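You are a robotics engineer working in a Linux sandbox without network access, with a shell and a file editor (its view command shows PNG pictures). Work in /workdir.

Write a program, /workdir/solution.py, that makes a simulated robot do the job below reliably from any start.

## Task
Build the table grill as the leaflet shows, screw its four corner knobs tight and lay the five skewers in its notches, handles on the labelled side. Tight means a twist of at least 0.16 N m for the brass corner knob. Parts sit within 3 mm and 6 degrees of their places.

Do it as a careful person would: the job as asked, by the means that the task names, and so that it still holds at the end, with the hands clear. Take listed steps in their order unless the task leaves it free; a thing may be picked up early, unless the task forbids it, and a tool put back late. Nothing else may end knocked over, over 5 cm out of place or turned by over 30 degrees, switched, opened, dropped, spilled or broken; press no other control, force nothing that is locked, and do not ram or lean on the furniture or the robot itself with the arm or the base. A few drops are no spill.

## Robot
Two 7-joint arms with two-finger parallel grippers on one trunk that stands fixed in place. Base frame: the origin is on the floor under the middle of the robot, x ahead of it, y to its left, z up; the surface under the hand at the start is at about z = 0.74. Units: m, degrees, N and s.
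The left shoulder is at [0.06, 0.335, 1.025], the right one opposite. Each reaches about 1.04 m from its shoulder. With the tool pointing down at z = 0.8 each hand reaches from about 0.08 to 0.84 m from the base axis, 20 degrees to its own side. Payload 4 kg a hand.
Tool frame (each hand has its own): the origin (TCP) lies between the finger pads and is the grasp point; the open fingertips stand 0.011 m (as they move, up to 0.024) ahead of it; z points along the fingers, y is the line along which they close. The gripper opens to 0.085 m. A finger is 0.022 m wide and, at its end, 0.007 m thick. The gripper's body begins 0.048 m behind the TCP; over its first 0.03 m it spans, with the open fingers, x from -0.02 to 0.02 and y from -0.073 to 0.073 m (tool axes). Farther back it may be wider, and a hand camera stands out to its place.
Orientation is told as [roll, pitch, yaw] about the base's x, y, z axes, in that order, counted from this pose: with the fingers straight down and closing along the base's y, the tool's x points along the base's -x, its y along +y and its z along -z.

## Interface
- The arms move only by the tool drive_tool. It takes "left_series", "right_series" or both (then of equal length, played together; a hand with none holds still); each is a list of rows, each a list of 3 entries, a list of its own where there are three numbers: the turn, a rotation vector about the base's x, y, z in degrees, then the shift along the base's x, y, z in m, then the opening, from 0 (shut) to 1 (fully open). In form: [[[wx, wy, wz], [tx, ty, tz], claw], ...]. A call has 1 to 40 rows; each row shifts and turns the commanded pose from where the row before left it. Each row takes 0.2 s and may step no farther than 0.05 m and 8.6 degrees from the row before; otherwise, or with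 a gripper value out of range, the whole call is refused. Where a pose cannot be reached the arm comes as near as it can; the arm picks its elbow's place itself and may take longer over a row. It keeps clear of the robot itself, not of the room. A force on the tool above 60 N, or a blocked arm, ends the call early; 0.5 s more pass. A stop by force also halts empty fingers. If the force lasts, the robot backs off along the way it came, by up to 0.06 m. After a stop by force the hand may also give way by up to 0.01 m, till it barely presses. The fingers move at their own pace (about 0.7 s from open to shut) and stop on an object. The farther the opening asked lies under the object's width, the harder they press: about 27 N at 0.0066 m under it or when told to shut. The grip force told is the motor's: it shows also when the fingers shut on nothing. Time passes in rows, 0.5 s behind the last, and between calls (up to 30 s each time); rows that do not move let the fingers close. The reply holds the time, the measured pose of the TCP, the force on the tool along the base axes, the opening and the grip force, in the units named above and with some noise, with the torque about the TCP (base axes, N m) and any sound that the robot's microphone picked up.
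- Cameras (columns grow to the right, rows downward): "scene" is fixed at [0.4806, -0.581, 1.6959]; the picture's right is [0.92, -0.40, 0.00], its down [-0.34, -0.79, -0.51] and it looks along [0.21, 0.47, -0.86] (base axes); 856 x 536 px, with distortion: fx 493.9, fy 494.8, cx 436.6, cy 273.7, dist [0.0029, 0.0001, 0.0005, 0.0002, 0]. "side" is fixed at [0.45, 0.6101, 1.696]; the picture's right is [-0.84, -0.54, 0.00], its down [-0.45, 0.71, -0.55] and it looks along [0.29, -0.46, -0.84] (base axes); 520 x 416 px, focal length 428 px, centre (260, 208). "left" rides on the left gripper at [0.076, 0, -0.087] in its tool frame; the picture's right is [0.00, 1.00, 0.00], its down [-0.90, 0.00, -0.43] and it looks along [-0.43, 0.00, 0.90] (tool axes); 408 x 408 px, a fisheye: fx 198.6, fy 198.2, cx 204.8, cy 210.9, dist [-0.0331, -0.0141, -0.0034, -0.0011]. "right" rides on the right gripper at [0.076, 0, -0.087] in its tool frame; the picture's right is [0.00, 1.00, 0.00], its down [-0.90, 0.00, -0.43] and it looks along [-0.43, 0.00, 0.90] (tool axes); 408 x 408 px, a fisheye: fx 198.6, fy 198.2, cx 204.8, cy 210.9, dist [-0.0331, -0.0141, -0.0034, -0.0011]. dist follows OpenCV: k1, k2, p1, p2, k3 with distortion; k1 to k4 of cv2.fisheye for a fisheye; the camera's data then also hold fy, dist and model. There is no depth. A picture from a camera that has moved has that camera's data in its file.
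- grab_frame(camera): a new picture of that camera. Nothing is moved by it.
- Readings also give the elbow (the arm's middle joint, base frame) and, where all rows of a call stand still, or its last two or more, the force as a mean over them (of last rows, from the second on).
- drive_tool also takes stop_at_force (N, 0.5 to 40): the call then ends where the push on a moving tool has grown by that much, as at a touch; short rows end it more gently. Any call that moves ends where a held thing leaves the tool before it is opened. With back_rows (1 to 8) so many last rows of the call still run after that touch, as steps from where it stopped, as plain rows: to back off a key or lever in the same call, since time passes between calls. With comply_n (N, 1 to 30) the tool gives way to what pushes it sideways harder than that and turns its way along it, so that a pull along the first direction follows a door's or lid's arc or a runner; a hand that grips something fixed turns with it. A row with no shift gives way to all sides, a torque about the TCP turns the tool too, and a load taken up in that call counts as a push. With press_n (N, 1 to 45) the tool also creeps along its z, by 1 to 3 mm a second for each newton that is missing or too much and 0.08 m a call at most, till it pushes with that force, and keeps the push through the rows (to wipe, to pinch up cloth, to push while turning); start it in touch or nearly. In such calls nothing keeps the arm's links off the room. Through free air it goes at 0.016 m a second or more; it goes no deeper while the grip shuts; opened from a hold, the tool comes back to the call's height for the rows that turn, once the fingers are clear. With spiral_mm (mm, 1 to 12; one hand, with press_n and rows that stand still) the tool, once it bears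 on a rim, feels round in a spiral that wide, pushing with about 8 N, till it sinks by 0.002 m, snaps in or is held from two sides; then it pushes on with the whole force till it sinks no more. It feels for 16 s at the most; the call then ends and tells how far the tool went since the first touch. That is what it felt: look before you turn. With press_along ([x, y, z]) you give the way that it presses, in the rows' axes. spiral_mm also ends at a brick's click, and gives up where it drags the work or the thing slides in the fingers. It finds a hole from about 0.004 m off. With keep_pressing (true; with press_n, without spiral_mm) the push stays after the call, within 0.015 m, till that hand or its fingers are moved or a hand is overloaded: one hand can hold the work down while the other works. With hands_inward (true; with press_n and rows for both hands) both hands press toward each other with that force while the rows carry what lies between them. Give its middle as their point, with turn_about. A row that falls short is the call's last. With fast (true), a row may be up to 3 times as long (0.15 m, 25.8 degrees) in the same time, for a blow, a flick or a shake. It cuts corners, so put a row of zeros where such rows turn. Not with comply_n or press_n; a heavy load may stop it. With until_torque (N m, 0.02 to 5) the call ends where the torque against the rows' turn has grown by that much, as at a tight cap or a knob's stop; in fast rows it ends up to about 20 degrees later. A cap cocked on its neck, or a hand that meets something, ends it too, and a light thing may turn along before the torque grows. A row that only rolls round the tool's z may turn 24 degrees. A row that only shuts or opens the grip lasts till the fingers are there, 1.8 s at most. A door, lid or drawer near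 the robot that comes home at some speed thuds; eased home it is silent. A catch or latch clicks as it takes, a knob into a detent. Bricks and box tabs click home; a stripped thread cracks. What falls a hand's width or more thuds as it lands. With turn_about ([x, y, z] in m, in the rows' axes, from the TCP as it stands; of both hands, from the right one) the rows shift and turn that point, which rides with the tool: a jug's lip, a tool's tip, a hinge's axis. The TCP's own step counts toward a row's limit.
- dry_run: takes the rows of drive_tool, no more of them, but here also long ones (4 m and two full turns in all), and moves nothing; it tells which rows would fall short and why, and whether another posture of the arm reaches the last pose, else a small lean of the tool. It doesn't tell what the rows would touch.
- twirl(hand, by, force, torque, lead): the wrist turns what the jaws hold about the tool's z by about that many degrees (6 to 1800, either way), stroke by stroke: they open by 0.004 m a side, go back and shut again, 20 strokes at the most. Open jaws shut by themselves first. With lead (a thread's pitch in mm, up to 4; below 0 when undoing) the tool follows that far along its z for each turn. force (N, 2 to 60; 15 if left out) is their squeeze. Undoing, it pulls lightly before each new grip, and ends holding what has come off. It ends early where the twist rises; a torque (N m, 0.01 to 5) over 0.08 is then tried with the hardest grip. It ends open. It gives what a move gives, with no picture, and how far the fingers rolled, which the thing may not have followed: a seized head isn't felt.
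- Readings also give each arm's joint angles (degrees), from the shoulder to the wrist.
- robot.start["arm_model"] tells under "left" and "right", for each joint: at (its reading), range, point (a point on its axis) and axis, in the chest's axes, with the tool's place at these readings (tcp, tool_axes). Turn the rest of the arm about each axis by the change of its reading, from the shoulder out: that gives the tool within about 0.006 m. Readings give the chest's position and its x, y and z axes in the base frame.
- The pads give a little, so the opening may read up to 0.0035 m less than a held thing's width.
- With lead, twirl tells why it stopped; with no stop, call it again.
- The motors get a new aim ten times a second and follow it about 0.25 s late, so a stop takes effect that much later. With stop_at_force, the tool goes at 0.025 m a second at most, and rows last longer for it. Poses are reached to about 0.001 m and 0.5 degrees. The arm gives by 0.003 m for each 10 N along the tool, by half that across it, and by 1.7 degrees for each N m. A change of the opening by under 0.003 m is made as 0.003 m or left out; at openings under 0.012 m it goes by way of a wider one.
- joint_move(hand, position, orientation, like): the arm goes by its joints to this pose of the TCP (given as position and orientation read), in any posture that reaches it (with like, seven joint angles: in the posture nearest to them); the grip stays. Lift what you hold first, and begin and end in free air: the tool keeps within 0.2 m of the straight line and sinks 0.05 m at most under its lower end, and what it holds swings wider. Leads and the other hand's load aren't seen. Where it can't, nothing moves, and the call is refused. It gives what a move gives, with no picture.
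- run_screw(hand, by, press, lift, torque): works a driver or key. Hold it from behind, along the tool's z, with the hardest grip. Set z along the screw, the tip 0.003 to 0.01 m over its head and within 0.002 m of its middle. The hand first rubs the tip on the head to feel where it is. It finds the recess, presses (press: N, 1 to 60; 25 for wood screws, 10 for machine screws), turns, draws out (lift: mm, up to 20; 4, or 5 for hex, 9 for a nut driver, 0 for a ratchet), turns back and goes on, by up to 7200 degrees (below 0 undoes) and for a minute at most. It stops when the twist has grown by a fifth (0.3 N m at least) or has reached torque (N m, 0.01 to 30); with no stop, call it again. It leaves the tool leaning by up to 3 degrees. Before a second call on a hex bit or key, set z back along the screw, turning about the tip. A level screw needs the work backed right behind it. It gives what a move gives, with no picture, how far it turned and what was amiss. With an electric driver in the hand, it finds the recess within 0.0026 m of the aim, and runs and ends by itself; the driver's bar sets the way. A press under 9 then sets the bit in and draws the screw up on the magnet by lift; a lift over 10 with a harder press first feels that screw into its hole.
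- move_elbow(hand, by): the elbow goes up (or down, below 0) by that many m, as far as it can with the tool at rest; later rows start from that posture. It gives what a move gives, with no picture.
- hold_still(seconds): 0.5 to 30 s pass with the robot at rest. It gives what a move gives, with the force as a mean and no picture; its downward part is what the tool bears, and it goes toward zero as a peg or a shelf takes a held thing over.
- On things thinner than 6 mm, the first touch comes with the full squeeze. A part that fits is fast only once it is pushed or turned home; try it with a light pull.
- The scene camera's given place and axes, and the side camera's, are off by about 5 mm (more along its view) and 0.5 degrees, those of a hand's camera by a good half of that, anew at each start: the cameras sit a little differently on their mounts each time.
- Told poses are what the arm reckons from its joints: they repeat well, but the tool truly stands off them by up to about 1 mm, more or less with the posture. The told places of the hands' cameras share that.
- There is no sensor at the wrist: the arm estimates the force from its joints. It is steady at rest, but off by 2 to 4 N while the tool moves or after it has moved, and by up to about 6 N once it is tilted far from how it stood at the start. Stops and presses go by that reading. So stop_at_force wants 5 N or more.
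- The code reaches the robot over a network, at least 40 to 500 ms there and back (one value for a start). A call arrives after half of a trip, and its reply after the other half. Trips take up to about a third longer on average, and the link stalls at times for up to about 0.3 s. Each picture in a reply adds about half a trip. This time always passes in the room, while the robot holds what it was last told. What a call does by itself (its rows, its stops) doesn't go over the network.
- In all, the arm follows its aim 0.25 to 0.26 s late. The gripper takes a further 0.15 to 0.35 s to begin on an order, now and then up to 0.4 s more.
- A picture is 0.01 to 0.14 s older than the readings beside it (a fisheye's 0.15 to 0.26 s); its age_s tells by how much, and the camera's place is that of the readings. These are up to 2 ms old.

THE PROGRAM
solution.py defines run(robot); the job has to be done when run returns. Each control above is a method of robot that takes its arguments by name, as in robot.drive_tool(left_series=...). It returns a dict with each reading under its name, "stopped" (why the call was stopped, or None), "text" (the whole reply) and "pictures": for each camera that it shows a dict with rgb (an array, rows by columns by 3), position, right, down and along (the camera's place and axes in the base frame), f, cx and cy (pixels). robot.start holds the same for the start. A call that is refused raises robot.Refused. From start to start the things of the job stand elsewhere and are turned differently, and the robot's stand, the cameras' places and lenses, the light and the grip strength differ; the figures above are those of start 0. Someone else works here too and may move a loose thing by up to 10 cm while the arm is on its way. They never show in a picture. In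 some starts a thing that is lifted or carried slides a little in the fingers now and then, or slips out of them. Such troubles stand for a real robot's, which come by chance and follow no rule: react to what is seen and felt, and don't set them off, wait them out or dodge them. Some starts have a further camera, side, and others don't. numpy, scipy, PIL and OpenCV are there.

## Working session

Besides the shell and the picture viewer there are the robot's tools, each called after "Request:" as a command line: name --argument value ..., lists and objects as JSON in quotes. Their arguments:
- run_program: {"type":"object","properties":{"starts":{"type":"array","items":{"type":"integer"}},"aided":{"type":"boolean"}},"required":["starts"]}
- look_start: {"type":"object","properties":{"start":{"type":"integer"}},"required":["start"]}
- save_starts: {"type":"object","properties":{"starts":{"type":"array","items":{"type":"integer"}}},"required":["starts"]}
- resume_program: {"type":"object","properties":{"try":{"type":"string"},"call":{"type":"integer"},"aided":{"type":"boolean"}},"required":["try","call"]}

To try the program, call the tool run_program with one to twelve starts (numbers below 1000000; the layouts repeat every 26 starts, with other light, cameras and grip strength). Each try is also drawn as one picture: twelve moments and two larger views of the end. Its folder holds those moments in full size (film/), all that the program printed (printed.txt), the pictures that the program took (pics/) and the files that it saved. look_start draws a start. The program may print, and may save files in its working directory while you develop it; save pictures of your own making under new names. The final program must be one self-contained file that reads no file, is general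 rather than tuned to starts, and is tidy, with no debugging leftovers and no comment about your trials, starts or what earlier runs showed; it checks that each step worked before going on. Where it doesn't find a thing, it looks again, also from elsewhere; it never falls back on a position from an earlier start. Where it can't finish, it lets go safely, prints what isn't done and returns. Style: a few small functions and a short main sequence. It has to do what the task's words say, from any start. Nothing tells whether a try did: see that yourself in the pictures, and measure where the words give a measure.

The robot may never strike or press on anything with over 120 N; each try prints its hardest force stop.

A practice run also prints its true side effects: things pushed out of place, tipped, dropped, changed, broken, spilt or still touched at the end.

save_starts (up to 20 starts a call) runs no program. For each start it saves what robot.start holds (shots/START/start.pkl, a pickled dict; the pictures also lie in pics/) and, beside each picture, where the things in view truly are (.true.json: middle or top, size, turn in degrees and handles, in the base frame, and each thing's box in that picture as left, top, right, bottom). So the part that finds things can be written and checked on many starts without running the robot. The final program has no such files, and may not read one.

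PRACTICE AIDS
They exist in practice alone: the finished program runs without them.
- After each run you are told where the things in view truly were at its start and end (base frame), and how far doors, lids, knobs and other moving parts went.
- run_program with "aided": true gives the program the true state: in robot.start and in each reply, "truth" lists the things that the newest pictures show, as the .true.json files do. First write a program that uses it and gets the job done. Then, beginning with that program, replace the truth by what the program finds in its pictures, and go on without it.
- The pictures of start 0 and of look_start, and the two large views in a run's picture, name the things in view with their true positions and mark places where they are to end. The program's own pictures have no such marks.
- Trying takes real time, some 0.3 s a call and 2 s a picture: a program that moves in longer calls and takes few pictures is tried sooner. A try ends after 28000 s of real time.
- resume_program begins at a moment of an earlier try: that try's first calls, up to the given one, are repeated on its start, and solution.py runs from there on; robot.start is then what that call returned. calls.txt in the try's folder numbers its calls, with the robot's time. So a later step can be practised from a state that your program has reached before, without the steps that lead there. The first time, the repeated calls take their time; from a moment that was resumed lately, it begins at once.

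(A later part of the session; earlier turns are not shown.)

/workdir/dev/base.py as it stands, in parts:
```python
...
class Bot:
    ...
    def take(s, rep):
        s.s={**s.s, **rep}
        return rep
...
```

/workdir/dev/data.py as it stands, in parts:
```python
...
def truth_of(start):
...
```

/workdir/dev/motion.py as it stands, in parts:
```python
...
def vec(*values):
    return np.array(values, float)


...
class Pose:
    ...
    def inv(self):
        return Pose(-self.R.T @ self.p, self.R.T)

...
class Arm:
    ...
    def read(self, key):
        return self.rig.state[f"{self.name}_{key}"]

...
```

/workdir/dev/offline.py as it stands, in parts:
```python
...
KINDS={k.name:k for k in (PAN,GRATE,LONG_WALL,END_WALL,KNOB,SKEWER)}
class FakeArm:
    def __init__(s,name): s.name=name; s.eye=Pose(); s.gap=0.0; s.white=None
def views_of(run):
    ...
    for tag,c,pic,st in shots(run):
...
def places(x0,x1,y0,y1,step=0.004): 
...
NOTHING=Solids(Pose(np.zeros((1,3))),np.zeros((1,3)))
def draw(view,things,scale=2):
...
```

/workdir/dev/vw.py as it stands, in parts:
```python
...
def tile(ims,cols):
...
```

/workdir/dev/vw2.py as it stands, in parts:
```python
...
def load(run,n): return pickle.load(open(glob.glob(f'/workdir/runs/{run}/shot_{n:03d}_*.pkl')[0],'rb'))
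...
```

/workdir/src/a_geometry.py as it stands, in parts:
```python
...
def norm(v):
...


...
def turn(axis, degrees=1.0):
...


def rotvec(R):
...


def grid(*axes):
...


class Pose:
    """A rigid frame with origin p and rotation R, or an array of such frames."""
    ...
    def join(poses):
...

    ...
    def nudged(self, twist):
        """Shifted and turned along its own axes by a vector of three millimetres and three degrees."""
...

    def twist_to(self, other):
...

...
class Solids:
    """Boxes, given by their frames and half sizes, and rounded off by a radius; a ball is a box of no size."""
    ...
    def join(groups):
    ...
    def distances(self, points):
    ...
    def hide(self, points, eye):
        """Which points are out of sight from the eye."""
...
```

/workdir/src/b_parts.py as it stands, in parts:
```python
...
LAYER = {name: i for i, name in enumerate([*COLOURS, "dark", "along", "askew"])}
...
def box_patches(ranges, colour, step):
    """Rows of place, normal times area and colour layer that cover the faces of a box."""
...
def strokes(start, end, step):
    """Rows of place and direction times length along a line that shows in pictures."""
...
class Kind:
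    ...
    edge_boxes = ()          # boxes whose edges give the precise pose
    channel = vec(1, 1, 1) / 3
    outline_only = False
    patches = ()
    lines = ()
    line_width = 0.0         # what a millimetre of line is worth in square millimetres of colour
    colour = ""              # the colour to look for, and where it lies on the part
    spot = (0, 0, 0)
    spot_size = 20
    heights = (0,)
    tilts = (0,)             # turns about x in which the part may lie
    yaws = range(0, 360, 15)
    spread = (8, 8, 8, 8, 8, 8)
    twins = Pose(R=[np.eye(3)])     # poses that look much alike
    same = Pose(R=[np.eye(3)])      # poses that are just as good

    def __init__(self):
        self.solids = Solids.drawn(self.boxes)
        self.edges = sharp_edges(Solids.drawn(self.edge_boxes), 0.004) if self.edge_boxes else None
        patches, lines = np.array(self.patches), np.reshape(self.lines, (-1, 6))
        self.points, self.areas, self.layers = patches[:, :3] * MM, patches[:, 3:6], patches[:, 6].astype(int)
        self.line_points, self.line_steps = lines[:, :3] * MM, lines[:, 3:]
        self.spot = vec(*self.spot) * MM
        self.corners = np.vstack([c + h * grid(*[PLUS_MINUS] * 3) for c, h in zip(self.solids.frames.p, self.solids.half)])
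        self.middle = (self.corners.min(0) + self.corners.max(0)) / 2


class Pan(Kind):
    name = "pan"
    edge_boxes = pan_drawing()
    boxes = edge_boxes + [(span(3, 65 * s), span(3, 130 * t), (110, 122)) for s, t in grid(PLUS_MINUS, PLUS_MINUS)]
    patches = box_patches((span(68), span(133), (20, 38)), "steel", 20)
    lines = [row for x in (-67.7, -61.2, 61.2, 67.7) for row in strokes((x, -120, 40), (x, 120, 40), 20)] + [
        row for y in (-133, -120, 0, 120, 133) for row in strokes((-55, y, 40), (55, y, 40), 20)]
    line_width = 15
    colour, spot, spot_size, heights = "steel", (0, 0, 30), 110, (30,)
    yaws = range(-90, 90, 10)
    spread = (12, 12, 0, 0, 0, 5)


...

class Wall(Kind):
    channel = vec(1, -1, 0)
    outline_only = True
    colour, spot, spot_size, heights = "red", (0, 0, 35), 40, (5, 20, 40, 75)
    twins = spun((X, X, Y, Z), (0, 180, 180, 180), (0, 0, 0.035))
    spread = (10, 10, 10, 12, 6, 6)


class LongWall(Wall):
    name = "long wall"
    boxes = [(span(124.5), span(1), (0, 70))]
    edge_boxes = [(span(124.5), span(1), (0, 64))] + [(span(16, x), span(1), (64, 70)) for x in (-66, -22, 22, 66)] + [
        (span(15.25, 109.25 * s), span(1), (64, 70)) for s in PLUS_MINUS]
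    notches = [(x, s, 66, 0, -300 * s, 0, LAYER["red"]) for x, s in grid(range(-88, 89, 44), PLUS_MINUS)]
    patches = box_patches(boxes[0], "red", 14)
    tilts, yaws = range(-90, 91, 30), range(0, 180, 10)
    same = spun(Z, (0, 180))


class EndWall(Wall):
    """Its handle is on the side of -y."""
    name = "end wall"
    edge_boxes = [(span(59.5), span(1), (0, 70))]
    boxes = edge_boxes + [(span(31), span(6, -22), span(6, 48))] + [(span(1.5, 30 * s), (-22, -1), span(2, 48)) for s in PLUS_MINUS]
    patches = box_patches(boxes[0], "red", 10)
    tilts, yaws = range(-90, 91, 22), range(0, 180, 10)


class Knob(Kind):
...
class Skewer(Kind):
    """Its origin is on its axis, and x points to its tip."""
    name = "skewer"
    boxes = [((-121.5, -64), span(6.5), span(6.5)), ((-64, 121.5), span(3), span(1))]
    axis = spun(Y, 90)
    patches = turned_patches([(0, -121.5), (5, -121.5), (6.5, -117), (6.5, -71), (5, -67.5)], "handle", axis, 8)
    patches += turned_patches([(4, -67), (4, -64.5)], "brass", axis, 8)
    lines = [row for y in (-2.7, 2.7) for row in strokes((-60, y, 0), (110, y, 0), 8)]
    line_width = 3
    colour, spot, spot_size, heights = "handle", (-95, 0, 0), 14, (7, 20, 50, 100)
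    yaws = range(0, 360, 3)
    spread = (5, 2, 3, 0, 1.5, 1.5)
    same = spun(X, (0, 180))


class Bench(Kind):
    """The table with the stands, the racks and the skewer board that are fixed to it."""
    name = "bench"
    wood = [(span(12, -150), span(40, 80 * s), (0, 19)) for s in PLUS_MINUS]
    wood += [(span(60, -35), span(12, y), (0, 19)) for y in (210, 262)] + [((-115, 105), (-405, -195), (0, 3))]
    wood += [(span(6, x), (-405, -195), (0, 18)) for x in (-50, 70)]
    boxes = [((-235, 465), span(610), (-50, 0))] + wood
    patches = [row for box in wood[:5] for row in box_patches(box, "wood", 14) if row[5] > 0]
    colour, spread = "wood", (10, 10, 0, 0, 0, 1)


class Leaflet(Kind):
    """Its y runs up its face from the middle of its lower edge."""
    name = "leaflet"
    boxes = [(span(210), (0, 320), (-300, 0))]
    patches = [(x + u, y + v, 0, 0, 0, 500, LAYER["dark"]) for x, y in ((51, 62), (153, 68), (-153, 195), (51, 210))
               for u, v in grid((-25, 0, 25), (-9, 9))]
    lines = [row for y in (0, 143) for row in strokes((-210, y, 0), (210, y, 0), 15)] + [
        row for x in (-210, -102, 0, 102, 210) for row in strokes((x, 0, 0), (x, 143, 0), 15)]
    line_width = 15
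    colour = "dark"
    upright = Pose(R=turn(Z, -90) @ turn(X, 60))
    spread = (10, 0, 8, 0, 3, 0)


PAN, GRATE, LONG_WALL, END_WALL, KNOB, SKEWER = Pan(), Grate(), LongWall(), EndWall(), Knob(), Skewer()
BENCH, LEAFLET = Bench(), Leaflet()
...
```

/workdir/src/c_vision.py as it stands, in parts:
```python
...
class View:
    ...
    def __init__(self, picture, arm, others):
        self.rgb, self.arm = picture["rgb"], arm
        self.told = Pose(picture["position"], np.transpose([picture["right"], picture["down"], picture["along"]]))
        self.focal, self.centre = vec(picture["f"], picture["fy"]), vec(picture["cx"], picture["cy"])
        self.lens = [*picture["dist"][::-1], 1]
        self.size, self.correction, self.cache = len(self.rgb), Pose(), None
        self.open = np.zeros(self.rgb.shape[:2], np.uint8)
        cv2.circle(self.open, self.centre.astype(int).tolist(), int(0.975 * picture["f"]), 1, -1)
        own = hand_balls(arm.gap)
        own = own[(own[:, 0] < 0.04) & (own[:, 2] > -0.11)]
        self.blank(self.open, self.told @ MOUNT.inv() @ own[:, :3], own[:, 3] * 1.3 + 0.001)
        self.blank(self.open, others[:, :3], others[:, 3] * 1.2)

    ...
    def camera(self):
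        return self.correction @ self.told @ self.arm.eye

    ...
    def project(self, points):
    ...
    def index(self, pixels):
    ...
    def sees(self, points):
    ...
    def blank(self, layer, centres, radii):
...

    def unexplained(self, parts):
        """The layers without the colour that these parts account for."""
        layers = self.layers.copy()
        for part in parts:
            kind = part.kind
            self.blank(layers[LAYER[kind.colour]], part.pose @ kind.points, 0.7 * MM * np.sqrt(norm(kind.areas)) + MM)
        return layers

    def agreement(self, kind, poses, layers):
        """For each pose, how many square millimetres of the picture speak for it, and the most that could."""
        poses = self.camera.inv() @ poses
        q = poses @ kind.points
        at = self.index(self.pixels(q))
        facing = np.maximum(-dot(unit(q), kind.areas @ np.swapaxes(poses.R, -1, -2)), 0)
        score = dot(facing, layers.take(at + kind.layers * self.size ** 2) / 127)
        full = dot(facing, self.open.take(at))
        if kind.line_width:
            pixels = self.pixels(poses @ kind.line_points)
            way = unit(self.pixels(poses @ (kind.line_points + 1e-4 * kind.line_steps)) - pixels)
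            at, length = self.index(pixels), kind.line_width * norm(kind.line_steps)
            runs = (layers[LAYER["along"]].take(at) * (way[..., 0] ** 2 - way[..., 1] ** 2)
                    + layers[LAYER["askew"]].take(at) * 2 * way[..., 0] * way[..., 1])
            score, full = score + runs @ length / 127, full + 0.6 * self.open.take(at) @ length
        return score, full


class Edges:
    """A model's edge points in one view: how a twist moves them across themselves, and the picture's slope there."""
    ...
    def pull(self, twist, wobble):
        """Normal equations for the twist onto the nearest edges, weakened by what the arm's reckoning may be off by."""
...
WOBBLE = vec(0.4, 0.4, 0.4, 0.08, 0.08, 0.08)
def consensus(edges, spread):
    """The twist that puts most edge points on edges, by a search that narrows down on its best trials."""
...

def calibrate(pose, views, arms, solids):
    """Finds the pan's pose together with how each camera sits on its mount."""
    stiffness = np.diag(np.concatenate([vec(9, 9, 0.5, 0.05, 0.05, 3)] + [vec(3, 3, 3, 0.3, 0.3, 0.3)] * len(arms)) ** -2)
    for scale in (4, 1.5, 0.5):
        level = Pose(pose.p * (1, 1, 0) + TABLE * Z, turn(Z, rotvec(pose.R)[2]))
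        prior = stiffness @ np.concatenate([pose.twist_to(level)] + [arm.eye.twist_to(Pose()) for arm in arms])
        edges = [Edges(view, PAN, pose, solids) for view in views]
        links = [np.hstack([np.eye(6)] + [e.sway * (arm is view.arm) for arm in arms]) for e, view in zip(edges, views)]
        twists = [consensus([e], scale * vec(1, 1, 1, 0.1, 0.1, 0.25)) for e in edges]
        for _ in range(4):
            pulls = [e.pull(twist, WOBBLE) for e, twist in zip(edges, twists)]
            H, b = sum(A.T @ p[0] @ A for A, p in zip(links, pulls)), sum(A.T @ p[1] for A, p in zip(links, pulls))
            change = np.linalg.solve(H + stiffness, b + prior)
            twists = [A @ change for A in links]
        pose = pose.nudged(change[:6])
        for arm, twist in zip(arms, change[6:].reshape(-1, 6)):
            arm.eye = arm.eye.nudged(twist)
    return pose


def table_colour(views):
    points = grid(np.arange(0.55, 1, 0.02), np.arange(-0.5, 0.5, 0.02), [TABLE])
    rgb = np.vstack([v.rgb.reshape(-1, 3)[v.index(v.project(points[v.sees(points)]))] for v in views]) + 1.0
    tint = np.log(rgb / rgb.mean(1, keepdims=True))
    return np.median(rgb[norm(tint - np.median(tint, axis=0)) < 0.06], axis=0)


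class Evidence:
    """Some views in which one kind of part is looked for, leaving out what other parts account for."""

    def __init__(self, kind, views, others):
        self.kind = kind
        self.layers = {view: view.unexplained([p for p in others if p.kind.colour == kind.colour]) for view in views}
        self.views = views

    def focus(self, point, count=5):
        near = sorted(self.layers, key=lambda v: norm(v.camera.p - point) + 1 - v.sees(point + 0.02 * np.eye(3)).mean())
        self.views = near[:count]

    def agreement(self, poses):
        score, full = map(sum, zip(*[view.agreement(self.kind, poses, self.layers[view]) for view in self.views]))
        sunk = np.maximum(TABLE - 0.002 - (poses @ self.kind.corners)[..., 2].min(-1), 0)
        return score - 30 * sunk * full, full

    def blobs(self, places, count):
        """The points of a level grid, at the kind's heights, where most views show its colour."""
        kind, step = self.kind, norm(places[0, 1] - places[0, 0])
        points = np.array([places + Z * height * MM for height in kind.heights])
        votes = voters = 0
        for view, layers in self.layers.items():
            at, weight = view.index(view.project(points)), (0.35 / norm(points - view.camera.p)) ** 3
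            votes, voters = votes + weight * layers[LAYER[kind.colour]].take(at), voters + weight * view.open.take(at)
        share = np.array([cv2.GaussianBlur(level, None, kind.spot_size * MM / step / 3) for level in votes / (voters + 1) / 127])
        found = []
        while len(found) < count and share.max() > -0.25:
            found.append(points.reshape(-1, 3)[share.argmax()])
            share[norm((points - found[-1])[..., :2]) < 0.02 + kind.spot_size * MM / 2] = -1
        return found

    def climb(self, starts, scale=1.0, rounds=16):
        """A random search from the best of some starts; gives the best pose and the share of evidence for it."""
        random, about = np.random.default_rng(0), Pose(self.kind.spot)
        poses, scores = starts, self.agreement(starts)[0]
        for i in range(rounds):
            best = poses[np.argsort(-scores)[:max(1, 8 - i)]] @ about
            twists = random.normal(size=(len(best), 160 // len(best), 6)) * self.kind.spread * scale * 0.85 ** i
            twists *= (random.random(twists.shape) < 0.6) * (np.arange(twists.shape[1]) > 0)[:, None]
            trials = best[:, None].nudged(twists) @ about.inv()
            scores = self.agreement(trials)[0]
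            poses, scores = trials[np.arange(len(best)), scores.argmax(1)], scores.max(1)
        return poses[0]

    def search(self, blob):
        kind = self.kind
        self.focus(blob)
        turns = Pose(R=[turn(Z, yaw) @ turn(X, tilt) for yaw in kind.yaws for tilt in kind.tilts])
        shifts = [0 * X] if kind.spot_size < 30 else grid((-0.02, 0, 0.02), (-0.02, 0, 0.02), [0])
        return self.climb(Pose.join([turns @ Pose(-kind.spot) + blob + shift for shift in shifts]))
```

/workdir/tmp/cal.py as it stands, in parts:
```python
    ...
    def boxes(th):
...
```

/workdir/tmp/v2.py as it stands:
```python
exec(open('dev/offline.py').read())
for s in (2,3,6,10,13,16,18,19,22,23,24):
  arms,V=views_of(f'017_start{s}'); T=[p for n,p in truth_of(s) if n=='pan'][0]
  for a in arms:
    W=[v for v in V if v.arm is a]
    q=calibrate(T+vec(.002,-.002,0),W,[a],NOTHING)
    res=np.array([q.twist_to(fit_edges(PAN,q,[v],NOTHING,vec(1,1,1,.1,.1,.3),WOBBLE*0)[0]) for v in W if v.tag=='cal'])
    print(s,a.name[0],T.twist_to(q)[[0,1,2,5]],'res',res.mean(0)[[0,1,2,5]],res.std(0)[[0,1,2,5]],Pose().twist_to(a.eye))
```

```bash
cd /workdir; cat > tmp/v4.py <<'E'
exec(open('dev/offline.py').read())
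s=22
arms,V=views_of(f'017_start{s}'); T=[p for n,p in truth_of(s) if n=='pan'][0]
a=arms[0]; W=[v for v in V if v.arm is a]
for it in range(3):
    q=calibrate(T if it==0 else q,W,[a],NOTHING); print('cal',T.twist_to(q),Pose().twist_to(a.eye))
for v in W:
    e=Edges(v,PAN,q,NOTHING); t=consensus([e],2*vec(1,1,1,.1,.1,.25)); s0=e.fit(np.array([t*0,t]))
    for _ in range(4):
        H,b,f,c=e.pull(t,WOBBLE*0); t=np.linalg.solve(H+np.eye(6)*0.1,b)
    print(v.tag,c,int(f),s0,e.fit(t[None]),'obj',t,'cam',np.linalg.solve(e.sway,t))
E
python3 tmp/v4.py
```

```text
cal [-1.36  0.99 -0.09 -0.08 -0.07 -0.24] [-0.58  3.31 -3.99  0.61  0.04  0.05]
cal [-1.23  0.76 -0.19 -0.09 -0.08 -0.23] [-0.49  3.02 -4.15  0.59  0.01  0.06]
cal [-1.26  0.74 -0.09 -0.09 -0.08 -0.23] [-0.59  2.9  -4.28  0.57  0.03  0.06]
survey 345 198 [55.45 58.55] [57.86] obj [-0.11 -1.78 -1.3  -0.17 -0.77 -0.18] cam [ 4.61 -1.86 -2.38 -0.58 -0.54 -0.18]
survey 463 323 [86.89 92.5 ] [91.67] obj [-1.19  2.41 -2.24  1.01  0.06 -0.3 ] cam [-3.99  0.28  3.59 -0.12  1.01 -0.3 ]
survey 1005 659 [94.05 95.88] [94.21] obj [ 0.02  0.38 -0.06  0.19 -0.13  0.17] cam [-0.63 -0.65  0.76 -0.07  0.22  0.17]
survey 1113 713 [94.92 99.51] [98.94] obj [ 0.59 -0.74  0.55 -0.09  0.07  0.06] cam [-0.47  0.33  0.38  0.02 -0.12  0.06]
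cal 950 603 [69.97 86.74] [86.38] obj [ 2.18  0.33 -0.47  0.07  0.34  0.02] cam [ 4.18 -0.83 -3.31 -0.07 -0.34 -0.04]
cal 1036 670 [86.85 96.04] [94.93] obj [ 1.35 -0.27 -0.73 -0.19 -0.01 -0.25] cam [ 2.04 -4.17  4.22 -0.27 -0.09 -0.13]
cal 1178 727 [ 91.53 103.95] [103.05] obj [ 1.04 -1.69 -0.78 -0.02 -0.26 -0.05] cam [-4.44  5.48 -2.32 -0.25  0.05 -0.07]
cal 1174 762 [ 91.73 108.59] [107.56] obj [ 0.14 -2.37 -0.64  0.17 -0.35  0.11] cam [ 1.61  0.45 -0.53 -0.4   0.   -0.04]
cal 910 578 [70.27 83.14] [82.48] obj [ 0.65 -3.58  0.02  0.51 -0.    0.27] cam [ 0.52 -3.64  2.26 -0.56  0.11 -0.06]
```

```bash
cd /workdir; python3 - <<'E'
s=open('src/c_vision.py').read()
s=s.replace('''        self.told = Pose(picture["position"], np.transpose([picture["right"], picture["down"], picture["along"]]))''','''        axes = np.transpose([picture["right"], picture["down"], picture["along"]])
        self.told = Pose(picture["position"], turn(rotvec(axes)))''')
open('src/c_vision.py','w').write(s)
E
python3 tmp/v2.py
```

```text
2 l [ 0.65 -0.33  0.02 -0.13] res [-0.16 -0.1  -0.11  0.  ] [0.19 0.09 0.23 0.06] [ 0.86 -0.51  1.7   0.06  0.17 -0.02]
2 r [-0.09 -0.97 -0.26 -0.1 ] res [-0.25  0.03 -0.16 -0.02] [0.14 0.16 0.41 0.02] [-3.44 -2.35 -4.9   0.01 -0.08 -0.06]
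3 l [-1.    0.05 -0.43 -0.01] res [-0.31  0.12 -0.35 -0.  ] [0.07 0.07 0.18 0.04] [ 1.76 -0.78  1.05  0.54  0.02  0.36]
3 r [-0.96  0.43 -0.34 -0.01] res [-0.14 -0.09 -0.18 -0.03] [0.2  0.22 0.42 0.02] [ 1.42  1.69 -5.55 -0.14  0.24  0.25]
6 l [-0.67 -0.89 -0.08 -0.16] res [-0.13 -0.01 -0.27 -0.02] [0.11 0.14 0.21 0.05] [ 3.29  0.19 -0.83  0.08  0.03 -0.09]
6 r [-0.64  0.4  -0.27 -0.  ] res [-0.2  -0.01 -0.11 -0.02] [0.17 0.1  0.46 0.03] [ 2.12  1.88 -4.49 -0.2   0.42  0.19]
10 l [-0.04 -0.3  -0.13 -0.12] res [-0.05  0.01 -0.12 -0.03] [0.21 0.19 0.23 0.04] [ 2.89 -1.96 -6.47  0.03  0.07 -0.27]
10 r [ 0.6  -0.9   0.06 -0.13] res [-0.17  0.16 -0.02 -0.02] [0.38 0.17 0.36 0.04] [-1.75 -1.02  5.5   0.07  0.27 -0.01]
13 l [-0.53  0.04 -0.17 -0.11] res [-0.15  0.05 -0.2   0.  ] [0.14 0.1  0.03 0.03] [0.07 3.32 1.41 0.07 0.02 0.3 ]
13 r [-0.98 -1.92 -0.   -0.08] res [-0.08 -0.01  0.02 -0.03] [0.18 0.11 0.61 0.05] [-0.18 -0.74  0.24 -0.02 -0.22  0.25]
16 l [ 0.56  0.36 -0.06  0.02] res [-0.1   0.1  -0.06  0.02] [0.13 0.25 0.26 0.03] [-1.24  2.16  3.17  0.06 -0.15  0.21]
16 r [-1.35  1.11 -0.23  0.05] res [-0.21 -0.05 -0.12 -0.03] [0.13 0.22 0.32 0.01] [-0.54  3.16 -0.81 -0.13  0.02 -0.09]
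18 l [-0.99 -0.09 -0.24 -0.15] res [-0.15  0.12 -0.31  0.03] [0.18 0.19 0.22 0.04] [-2.21  0.92 -1.74 -0.18 -0.07  0.33]
18 r [-1.1  -0.91 -0.3  -0.02] res [-0.17 -0.3  -0.23 -0.05] [0.27 0.16 0.56 0.04] [-3.48  3.3   3.57  0.28  0.04  0.02]
19 l [ 0.06 -1.15  0.15 -0.22] res [ 0.09 -0.11 -0.03 -0.03] [0.19 0.32 0.21 0.04] [-2.7  -0.34  3.62 -0.16  0.12 -0.02]
19 r [-0.04  0.36 -0.17  0.03] res [-0.09 -0.16 -0.07 -0.03] [0.18 0.21 0.45 0.06] [-3.03  3.72 -1.21 -0.11 -0.06  0.06]
22 l [ 0.17 -0.78  0.01 -0.15] res [-0.09 -0.28 -0.04 -0.02] [0.15 0.45 0.42 0.07] [-0.16 -0.16 -5.21  0.26  0.01  0.01]
22 r [-0.57  0.16 -0.19  0.01] res [-0.14 -0.13 -0.15 -0.04] [0.08 0.15 0.22 0.04] [ 0.11 -0.11 -1.61 -0.19 -0.04  0.1 ]
23 l [-0.46 -0.14 -0.08 -0.07] res [-0.16  0.07 -0.15  0.  ] [0.06 0.23 0.08 0.06] [ 2.31 -1.45  0.79 -0.09 -0.    0.22]
23 r [-0.97 -0.06  0.13 -0.03] res [-0.15  0.   -0.01 -0.02] [0.07 0.1  0.32 0.02] [ 0.48  1.04  8.07 -0.04 -0.01  0.01]
24 l [ 0.53  0.55 -0.01 -0.03] res [-0.13 -0.15 -0.25 -0.04] [0.15 0.28 0.24 0.06] [1.99 1.29 3.97 0.13 0.24 0.26]
24 r [-0.37 -1.21 -0.21 -0.1 ] res [-0.22 -0.13 -0.28 -0.01] [0.14 0.24 0.31 0.03] [ 0.44  0.97  1.88 -0.04  0.06  0.19]
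```

```bash
cd /workdir
python3 - <<'E'
s=open('src/c_vision.py').read()
a=s.index('def calibrate'); b=s.index('def table_colour')
s=s[:a]+'''def calibrate(arm, pose, views, solids):
    """Finds how an arm's camera sits on its mount, and gives the pan's pose as that arm reckons it."""
    stiffness = np.diag(vec(9, 9, 0.5, 0.05, 0.05, 3, 3, 3, 3, 0.3, 0.3, 0.3) ** -2)
    for scale in (4, 1.5, 0.5):
        prior = stiffness @ np.concatenate([pose.twist_to(levelled(pose)), arm.eye.twist_to(Pose())])
        edges = [Edges(view, PAN, pose, solids) for view in views]
        links = [np.hstack([np.eye(6), e.sway]) for e in edges]
        twists = [consensus([e], scale * vec(1, 1, 1, 0.1, 0.1, 0.25)) for e in edges]
        for _ in range(4):
            pulls = [e.pull(twist, WOBBLE) for e, twist in zip(edges, twists)]
            H, b = sum(A.T @ p[0] @ A for A, p in zip(links, pulls)), sum(A.T @ p[1] for A, p in zip(links, pulls))
            change = np.linalg.solve(H + stiffness, b + prior)
            twists = [A @ change for A in links]
        pose, arm.eye = pose.nudged(change[:6]), arm.eye.nudged(change[6:])
    return pose


def levelled(pose):
    return Pose((*pose.p[:2], TABLE), turn(Z, np.degrees(np.arctan2(pose.x[1], pose.x[0]))))


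'''+s[b:]
a=s.index('class Evidence')
s=s[:a]+'''class Evidence:
    """Some views in which one kind of thing is looked for, leaving out what other things account for."""

    def __init__(self, kind, views, others):
        self.kind, self.views, self.solids = kind, views, solids_of(others)
        self.layers = {view: view.unexplained([p for p in others if p.kind.colour == kind.colour]) for view in views}

    def focus(self, point, count=5):
        points = point + np.vstack([np.eye(2, 3), -np.eye(2, 3)]) * self.kind.spot_size * MM / 2
        hidden = {v: (~v.sees(points) | self.solids.hide(points, v.camera.p)).mean() for v in self.layers}
        self.views = sorted(hidden, key=lambda v: norm(v.camera.p - point) + hidden[v] / 2)[:count]

    def agreement(self, poses):
        score, full = map(sum, zip(*[view.agreement(self.kind, poses, self.layers[view]) for view in self.views]))
        sunk = np.maximum(TABLE - 0.002 - (poses @ self.kind.corners)[..., 2].min(-1), 0)
        return score - self.kind.loose * 30 * sunk * full, full

    def share(self, pose):
        score, full = self.agreement(pose)
        return score / (full + 0.3 * self.kind.spot_size ** 2)

    def blobs(self, places, count):
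        """The free points of a level grid, at the kind's heights, where most views show its colour."""
        kind, step = self.kind, norm(places[0, 1] - places[0, 0])
        points = np.array([places + Z * height * MM for height in kind.heights])
        votes = voters = 0
        for view, layers in self.layers.items():
            at, weight = view.index(view.project(points)), (0.35 / norm(points - view.camera.p)) ** 3
            votes, voters = votes + weight * layers[LAYER[kind.colour]].take(at), voters + weight * view.open.take(at)
        share = np.array([cv2.GaussianBlur(level, None, kind.spot_size * MM / step / 3) for level in votes / (voters + 1) / 127])
        found = []
        while len(found) < count and share.max() > -0.3:
            point = points.reshape(-1, 3)[share.argmax()]
            share[norm((points - point)[..., :2]) < 0.012 + kind.spot_size * MM / 2] = -1
            if self.solids.distances(point).min(initial=0) > -0.01:
                found.append(point)
        return found

    def climb(self, starts, spread=None, rounds=16):
        """A random search from the best of some starts; gives the best pose."""
        random, about = np.random.default_rng(0), Pose(self.kind.spot)
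        poses, scores = starts, self.agreement(starts)[0]
        for i in range(rounds):
            best = poses[np.argsort(-scores)[:max(1, 8 - i)]] @ about
            twists = random.normal(size=(len(best), 160 // len(best), 6)) * 0.85 ** i
            twists *= (random.random(twists.shape) < 0.6) * (np.arange(twists.shape[1]) > 0)[:, None]
            trials = best[:, None].nudged(twists * (self.kind.spread if spread is None else spread)) @ about.inv()
            scores = self.agreement(trials)[0]
            poses, scores = trials[np.arange(len(best)), scores.argmax(1)], scores.max(1)
        return poses[0]

    def search(self, blob):
        """The best pose of the kind around a blob, and the share of the evidence that speaks for it."""
        kind = self.kind
        self.focus(blob)
        turns = Pose(R=[turn(Z, yaw) @ turn(X, tilt) for yaw in kind.yaws for tilt in kind.tilts])
        shifts = [0 * X] if kind.spot_size < 30 else grid((-0.02, 0, 0.02), (-0.02, 0, 0.02), [0])
        pose = self.climb(Pose.join([turns @ Pose(-kind.spot) + blob + shift for shift in shifts]))
        return self.share(pose), pose


class Thing:
    def __init__(self, kind, pose):
        self.kind, self.pose = kind, pose

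    @property
    def solids(self):
        return self.kind.solids.at(self.pose)


def solids_of(things):
    return Solids.join([Solids(Pose([-Z]), np.zeros((1, 3)))] + [thing.solids for thing in things])


def level_grid(frame, xs, ys, step=0.005):
    xs, ys = np.arange(*xs, step), np.arange(*ys, step)
    return (frame @ grid(xs, ys, [0])).reshape(len(xs), len(ys), 3)


def discover(kind, views, known, places, count):
    """Up to so many new things of a kind, the clearest first."""
    found, trials = [], []
    while len(found) < count:
        evidence = Evidence(kind, views, known + found)
        blobs = [b for b in evidence.blobs(places, count - len(found) + 2) if all(norm(b - old) > 0.01 for old, _ in trials)]
        trials += [(blob, evidence.search(blob)[1]) for blob in blobs]
        shares = [evidence.focus(pose @ kind.spot) or evidence.share(pose) for _, pose in trials]
        print('   ',kind.name,np.sort(shares)[::-1][:6])
        if max(shares, default=0) < kind.least_share:
            break
        found.append(Thing(kind, trials[np.argmax(shares)][1]))
    return found
'''
s=s.replace("return self.correction @ self.told @ self.arm.eye","return self.correction @ (self.told + self.arm.bias) @ self.arm.eye")
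open('src/c_vision.py','w').write(s)
s=open('src/b_parts.py').read()
s=s.replace('''    spot_size = 20
''','''    spot_size = 20
    least_share = 0.25
    loose = True
''').replace('''colour, spread = "wood",''','''loose, colour, spread = False, "wood",''').replace('''    colour = "dark"
''','''    loose, colour = False, "dark"
''')
open('src/b_parts.py','w').write(s)
s=open('dev/offline.py').read()
s=s.replace("s.white=None","s.white=None; s.bias=0*X")
s+='''
def calibrated(s):
    arms,V=views_of(f'017_start{s}'); T=[p for n,p in truth_of(s) if n=='pan'][0]
    try: d=pickle.load(open(f'/workdir/tmp/cal_{s}.pkl','rb'))
    except FileNotFoundError:
        d=[]
        for a in arms: q=calibrate(a,T,[v for v in V if v.arm is a],NOTHING); d.append((a.eye,T.p-q.p))
        pickle.dump(d,open(f'/workdir/tmp/cal_{s}.pkl','wb'))
    for a,(e,b) in zip(arms,d): a.eye,a.bias=e,b
    return arms,V,T
def err(thing,s):
    k=thing.kind; c=[p for n,p in truth_of(s) if n==k.name]; T=min(c,key=lambda p:norm(p@k.spot-thing.pose@k.spot))
    tw=T.twist_to(thing.pose@Pose.join([k.twins[i]@k.same for i in range(len(k.twins))])); i=norm(tw).argmin()
    return tw[i],i//len(k.same)
'''
open('dev/offline.py','w').write(s)
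E
cat > tmp/v5.py <<'E'
exec(open('dev/offline.py').read())
for s in map(int,sys.argv[1].split(',')):
    arms,V,T=calibrated(s); t0=time.time(); known=[Thing(PAN,T)]
    ev=Evidence(BENCH,V,known); b=ev.climb(Pose(T.p+grid(np.arange(-.12,.13,.012),np.arange(-.12,.13,.012),[0]))); print(s,'bench',T.twist_to(b),'%.2f'%ev.share(b))
    ev=Evidence(LEAFLET,V,known); ev.focus(b@vec(0.2,0,0.1),8)
    l=ev.climb(Pose.join([Pose(b@grid(np.arange(.15,.28,.015),np.arange(-.2,.21,.015),[0]),turn(Z,y))@LEAFLET.upright for y in (-8,0,8)])); print('  leaflet',(b.inv()@l).p*1000,rotvec(l.R@LEAFLET.upright.R.T),'%.2f'%ev.share(l),'%.1f'%(time.time()-t0))
    known+=[Thing(BENCH,b),Thing(LEAFLET,l)]
    for k,n in ((LONG_WALL,2),(END_WALL,2),(GRATE,2),(KNOB,4),(SKEWER,5)):
        t0=time.time(); f=discover(k,V,known,level_grid(b,(-0.24,0.4),(-0.61,0.61)),n); known+=f
        print(' ',k.name,len(f),'%.1f'%(time.time()-t0),*[err(t,s)[0].round().astype(int) for t in f])
    pickle.dump([(t.kind.name,t.pose) for t in known],open(f'tmp/found_{s}.pkl','wb'))
E
python3 tmp/v5.py 2,19
```

```text
2 bench [-1.88 -0.46  0.    0.    0.    0.33] 0.45
  leaflet [190.94  79.3    1.61] [-1.16 -0.08  5.98] 0.17 3.5
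    long wall [0.72 0.68 0.67 0.63]
    long wall [0.43 0.12 0.11 0.1  0.05 0.  ]
  long wall 2 2.9 [-25 -26  -3 -25  -1   0] [ -33 -885   43  -28   32  -77]
    end wall [0.55 0.36 0.35 0.05]
    end wall [0.36 0.35 0.05 0.  ]
  end wall 2 1.9 [ 599  353   83 -126   -6    7] [-132  173   -1   -3    6   90]
    grate [0.56 0.55 0.53 0.37]
    grate [0.37 0.34 0.27 0.27 0.26 0.26]
  grate 2 2.5 [-1 -4  6 -3  5  1] [-1  8  0  1 -1  0]
    knob [ 0.84  0.76  0.74  0.65  0.56 -0.04]
    knob [ 0.76  0.74  0.65  0.56 -0.   -0.04]
    knob [ 0.65  0.56  0.    0.   -0.   -0.03]
    knob [ 0.56  0.    0.    0.   -0.   -0.03]
  knob 4 2.4 [ 1  0 -2 -1 -2  0] [  0   0   0 -12   0   0] [ 11   1  11  -1 -90  -1] [ 10   4  11  27 -84   5]
    skewer [0.66 0.57 0.48 0.48 0.47 0.45]
    skewer [0.57 0.48 0.48 0.47 0.45 0.34]
    skewer [0.48 0.48 0.47 0.45 0.34 0.32]
    skewer [0.48 0.47 0.41 0.34 0.32 0.31]
    skewer [0.41 0.34 0.34 0.32 0.24 0.14]
  skewer 5 3.1 [ 1 -6  5  0 -2 -4] [  7 -10  17   0  -4  -3] [ 437 -128   59    0    0    1] [ 319 -148   65    0   -5    7] [ 341 -108   44   -5  174    0]
19 bench [ 0.15 -0.34  0.    0.    0.   -0.04] 0.26
  leaflet [ 188.19 -105.74    3.93] [0.08 0.   0.14] 0.21 3.1
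    long wall [0.71 0.69 0.66 0.01]
    long wall [ 0.17  0.12  0.06  0.01  0.   -0.  ]
  long wall 1 2.7 [  4 -45   8 -45  -1  -1]
    end wall [0.73 0.73 0.65 0.64]
    end wall [ 0.87  0.84  0.67  0.   -0.   -0.19]
  end wall 2 3.1 [-1 -1  0  1 -1  0] [-1 -1  1  0  1  0]
    grate [0.54 0.54 0.53 0.47]
    grate [0.48 0.47 0.29 0.28 0.28 0.09]
  grate 2 3.0 [ 5  1  3 -1 -3  0] [-5 -6  2 -1  2 -3]
    knob [ 0.68  0.62  0.55  0.51  0.04 -0.08]
    knob [ 0.62  0.55  0.51  0.04 -0.   -0.08]
    knob [ 0.55  0.51  0.04 -0.   -0.   -0.08]
    knob [ 0.51  0.04  0.   -0.   -0.   -0.08]
  knob 4 2.3 [ 0  0 -2  0 -1  0] [ 0 -1 -2  1  0  0] [ 0  0  0  0 -3  0] [ 1  0 -1 -3 -1  0]
    skewer [0.53 0.52 0.45 0.44 0.43 0.41]
    skewer [0.45 0.44 0.43 0.41 0.41 0.27]
    skewer [0.68 0.43 0.41 0.41 0.27 0.11]
    skewer [0.43 0.41 0.41 0.35 0.27 0.11]
    skewer [0.56 0.4  0.35 0.27 0.11 0.11]
  skewer 5 3.4 [ -13 -107   56    0   -4  -16] [-70 -52  28 -10   1 150] [1 0 1 0 0 0] [ 24 -77  33  -8   1 157] [-2 -1  4  0  0 -1]
```

```bash
cd /workdir; cat > tmp/v6.py <<'E'
exec(open('dev/offline.py').read())
s=int(sys.argv[1]); arms,V,T=calibrated(s); F=pickle.load(open(f'tmp/found_{s}.pkl','rb')); ims=[]
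for i in map(int,sys.argv[2].split(',')):
    v=V[i]; im=draw(v,[(KINDS[n],p) for n,p in F if n in sys.argv[3]],1.5)
    ims.append(im)
    if len(sys.argv)>4: ims.append(cv2.resize(np.dstack([v.layers[LAYER[sys.argv[4]]].astype(int)+128]*3).astype(np.uint8),None,fx=1.5,fy=1.5))
cv2.imwrite('tmp/v.png',vw.tile(ims,2 if len(ims)<5 else 3))
E
python3 tmp/v6.py 19 11,14 skewer handle
```

```text
(no output)
```

View /workdir/tmp/v.png

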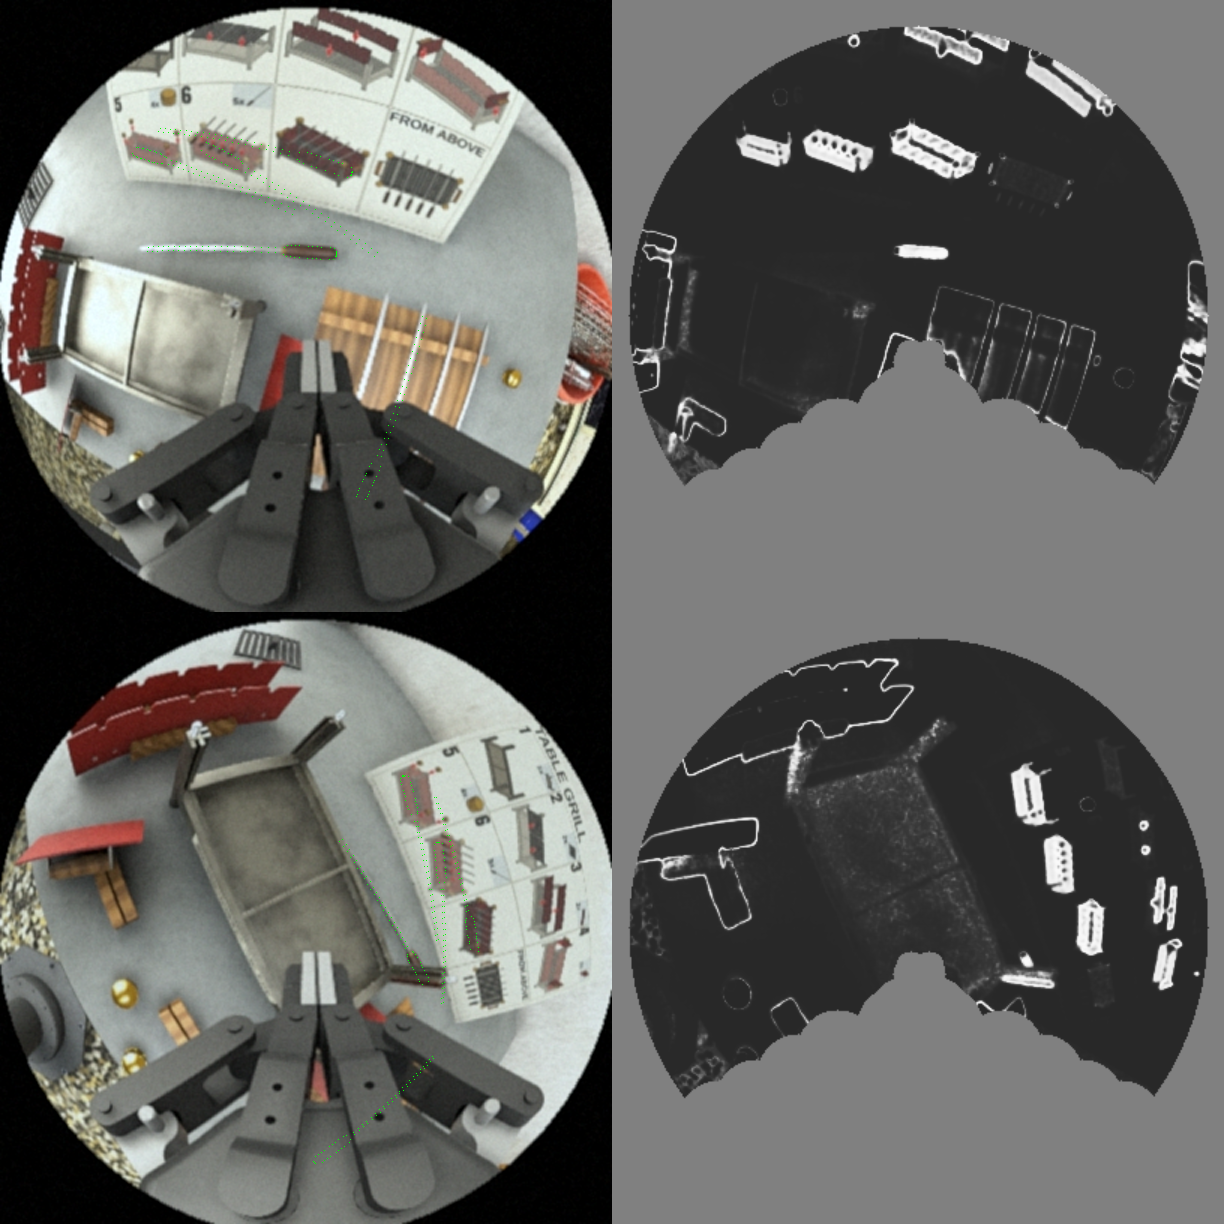

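```bash
cd /workdir; python3 - <<'E'
s=open('src/c_vision.py').read()
a=s.index('    def unexplained'); b=s.index('    def agreement(self, kind')
s=s[:a]+'''    def unexplained(self, colour, things):
        """The layers, without what these things may add to that of a colour."""
        layers, free = self.layers.copy(), self.open.copy()
        for thing in things:
            if colour in (thing.kind.colour, *thing.kind.mimics):
                self.blank(free, thing.pose @ thing.kind.cover[:, :3], thing.kind.cover[:, 3])
        layers[LAYER[colour]] = np.minimum(layers[LAYER[colour]], 127 * free)
        return layers

'''+s[b:]
s=s.replace("view.unexplained([p for p in others if p.kind.colour == kind.colour])","view.unexplained(kind.colour, others)")
s=s.replace('''        sunk = np.maximum(TABLE - 0.002 - (poses @ self.kind.corners)[..., 2].min(-1), 0)
        return score - self.kind.loose * 30 * sunk * full, full
''','''        height = (poses @ self.kind.corners)[..., 2].min(-1) - TABLE
        unlikely = 30 * np.maximum(-0.002 - height, 0) + np.clip(height - 0.005, 0, 0.08)
        return score - self.kind.loose * unlikely * full, full
''')
a=s.index('def discover')
s=s[:a]+'''def discover(kind, views, known, places, count, guesses=()):
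    """Up to so many new things of a kind, the clearest first; guesses are poses that are tried before all others."""
    evidence, found, tried = Evidence(kind, views, known), [], []
    trials = [evidence.focus(pose @ kind.spot).climb(pose[None], np.multiply(kind.spread, 0.2), 8) for pose in guesses]
    while len(found) < count:
        shares = [evidence.focus(pose @ kind.spot).share(pose) for pose in trials]
        if max(shares, default=0) < kind.sure_share:
            blobs = [b for b in evidence.blobs(places, count - len(found) + 2) if all(norm(b - old) > 0.01 for old in tried)]
            tried, trials = tried + blobs, trials + [evidence.search(blob) for blob in blobs]
            shares = [evidence.focus(pose @ kind.spot).share(pose) for pose in trials]
        if DEBUG: print('   ',kind.name,np.array(shares[:len(guesses)]),np.sort(shares[len(guesses):])[::-1][:6])
        if max(shares, default=0) < kind.least_share:
            break
        found.append(Thing(kind, trials[np.argmax(shares)]))
        evidence = Evidence(kind, views, known + found)
    return found
'''
s=s.replace('''+ hidden[v] / 2)[:count]
''','''+ hidden[v] / 2)[:count]
        return self
''').replace('''        """The best pose of the kind around a blob, and the share of the evidence that speaks for it."""
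''','''        """The best pose of the kind around a blob."""
''').replace('''        pose = self.climb(Pose.join([turns @ Pose(-kind.spot) + blob + shift for shift in shifts]))
        return self.share(pose), pose
''','''        return self.climb(Pose.join([turns @ Pose(-kind.spot) + blob + shift for shift in shifts]))
''')
open('src/c_vision.py','w').write(s)
s=open('src/b_parts.py').read()
s=s.replace('''    least_share = 0.25
''','''    least_share, sure_share = 0.25, 0.5
    mimics = ()              # other colours that the cover may show
    cover = None             # balls that cover it in a picture
    homes = ()               # where it is kept, in the bench's frame
''')
s=s.replace('''        self.spot = vec(*self.spot) * MM
''','''        self.spot = vec(*self.spot) * MM
        cover = np.c_[patches[:, :3], 0.7 * np.sqrt(norm(self.areas)) + 1] if self.cover is None else self.cover
        self.cover = np.array(cover) * MM
''')
s=s.replace('''    yaws = range(-90, 90, 10)
''','''    mimics, cover = ("handle", "iron"), grid((-65, 65), (-130, 130), range(5, 115, 8), [8])
    yaws = range(-90, 90, 10)
''')
s=s.replace('''    loose, colour = False, "dark"
''','''    loose, colour = False, "dark"
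    mimics, cover = ("handle", "iron", "red", "brass"), grid(range(-190, 191, 20), range(40, 280, 20), [0], [16])
''')
s=s.replace('''    patches = box_patches(boxes[0], "red", 14)
''','''    patches = box_patches(boxes[0], "red", 14)
    lines = outline(124.5)
    homes = [Pose((-0.035, y, 0.003)) for y in (0.21, 0.262)]
''').replace('''    patches = box_patches(boxes[0], "red", 10)
''','''    patches = box_patches(boxes[0], "red", 10)
    lines = outline(59.5)
    homes = [Pose((-0.15, y, 0.003), turn(Z, -90)) for y in (-0.08, 0.08)]
''').replace('''class Wall(Kind):
''','''def outline(half):
    corners = [(-half, 0, 0), (half, 0, 0), (half, 0, 70), (-half, 0, 70)]
    return [row for i in range(4) for row in strokes(corners[i - 1], corners[i], 10)]


class Wall(Kind):
    line_width = 10
''').replace('''    line_width = 3
''','''    line_width = 3
    homes = [Pose((-0.005, -0.212 - 0.044 * i, 0.02)) for i in range(5)]
''')
open('src/b_parts.py','w').write(s)
s=open('dev/offline.py').read().replace("KINDS={","import os; DEBUG=os.environ.get('D')\nKINDS={"); open('dev/offline.py','w').write(s)
s=open('tmp/v5.py').read().replace("(-0.61,0.61)),n)","(-0.61,0.61)),n,[b@h for h in k.homes])"); open('tmp/v5.py','w').write(s)
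E
D=1 python3 tmp/v5.py 2,19
```

```text
2 bench [-1.88 -0.46  0.    0.    0.    0.33] 0.45
  leaflet [190.94  79.3    1.61] [-1.16 -0.08  5.98] 0.17 3.7
    long wall [0.69 0.75] []
    long wall [0.36 0.1 ] [0.37 0.16 0.11]
  long wall 2 2.3 [ 0  1 -3  0  1  1] [ 1  3 -1  2  0  0]
    end wall [0.55 0.62] []
    end wall [0.55 0.4 ] []
  end wall 2 0.5 [ 2 -2  0 -2 -1  0] [-1 -3  0 -2  1 -1]
    grate [] [0.56 0.53 0.53 0.37]
    grate [] [0.37 0.34 0.29 0.24 0.23 0.22]
  grate 2 2.8 [-1 -4  6 -3  5  1] [-1  8  0  1 -1  0]
    knob [] [ 0.84  0.76  0.7   0.65  0.56 -0.16]
    knob [] [ 0.76  0.7   0.65  0.56 -0.02 -0.16]
    knob [] [ 0.65  0.56 -0.02 -0.02 -0.04 -0.16]
    knob [] [ 0.56 -0.02 -0.02 -0.04 -0.04 -0.16]
  knob 4 1.6 [ 1  0 -2 -1 -2  0] [  0   0   0 -12   0   0] [ 11   1  11  -1 -90  -1] [ 10   4  11  27 -84   5]
    skewer [-0.24 -0.25  0.46  0.48 -0.18] [0.65 0.65 0.62 0.61 0.57 0.55]
    skewer [-0.24 -0.25  0.46  0.48 -0.18] [0.62 0.61 0.57 0.55 0.48 0.28]
    skewer [-0.24 -0.25  0.46  0.48 -0.18] [0.57 0.55 0.48 0.35 0.31 0.28]
    skewer [-0.24 -0.25  0.25  0.48 -0.18] [0.6  0.48 0.48 0.35 0.31 0.28]
    skewer [-0.24 -0.25  0.25  0.48 -0.18] [0.48 0.48 0.35 0.31 0.28 0.27]
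  skewer 5 4.1 [-1 -7  7  0 -4 -5] [ 4 -8 12  0 -3 -3] [-2 -1  3  0  0  0] [  3  -3  -2   2   0 -88] [ 0 -1  0  0  0 -1]
19 bench [ 0.15 -0.34  0.    0.    0.   -0.04] 0.26
  leaflet [ 188.19 -105.74    3.93] [0.08 0.   0.14] 0.21 3.8
    long wall [0.72 0.76] []
    long wall [0.55 0.13] []
  long wall 2 0.5 [-1  4 -4  3  0  1] [ 1  4 -4  2  0  0]
    end wall [-0.01  0.04] [0.7  0.69 0.57 0.55]
    end wall [-0.01  0.04] [ 0.78  0.78  0.41  0.11  0.1  -0.07]
  end wall 2 4.5 [-1  0 -1  3 -1  1] [-1  0  0  1  0  0]
    grate [] [0.54 0.54 0.53 0.47]
    grate [] [0.48 0.47 0.25 0.24 0.24 0.04]
  grate 2 2.9 [ 5  1  3 -1 -3  0] [-5 -6  2 -1  2 -3]
    knob [] [ 0.68  0.62  0.55  0.51 -0.05 -0.16]
    knob [] [ 0.62  0.55  0.51 -0.05 -0.06 -0.16]
    knob [] [ 0.55  0.51 -0.05 -0.06 -0.11 -0.16]
    knob [] [ 0.51 -0.05 -0.06 -0.08 -0.11 -0.16]
  knob 4 1.7 [ 0  0 -2  0 -1  0] [ 0 -1 -2  1  0  0] [ 0  0  0  0 -3  0] [ 1  0 -1 -3 -1  0]
    skewer [-0.32  0.35  0.55  0.52  0.5 ] []
    skewer [-0.32  0.35  0.26  0.52  0.5 ] []
    skewer [-0.32  0.35  0.26  0.25  0.5 ] [0.68 0.66 0.5  0.27 0.23]
    skewer [-0.32  0.35  0.26  0.25  0.5 ] [0.5  0.32 0.27 0.26 0.23]
    skewer [-0.32  0.35  0.26  0.25  0.21] [0.32 0.27 0.26 0.23 0.22 0.14]
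  skewer 5 3.2 [ 0 -2  2  0  0 -1] [1 0 3 0 0 0] [0 0 1 0 0 0] [ 1  0 -2  0  2  0] [ 0 -1  1  0  0  0]
```

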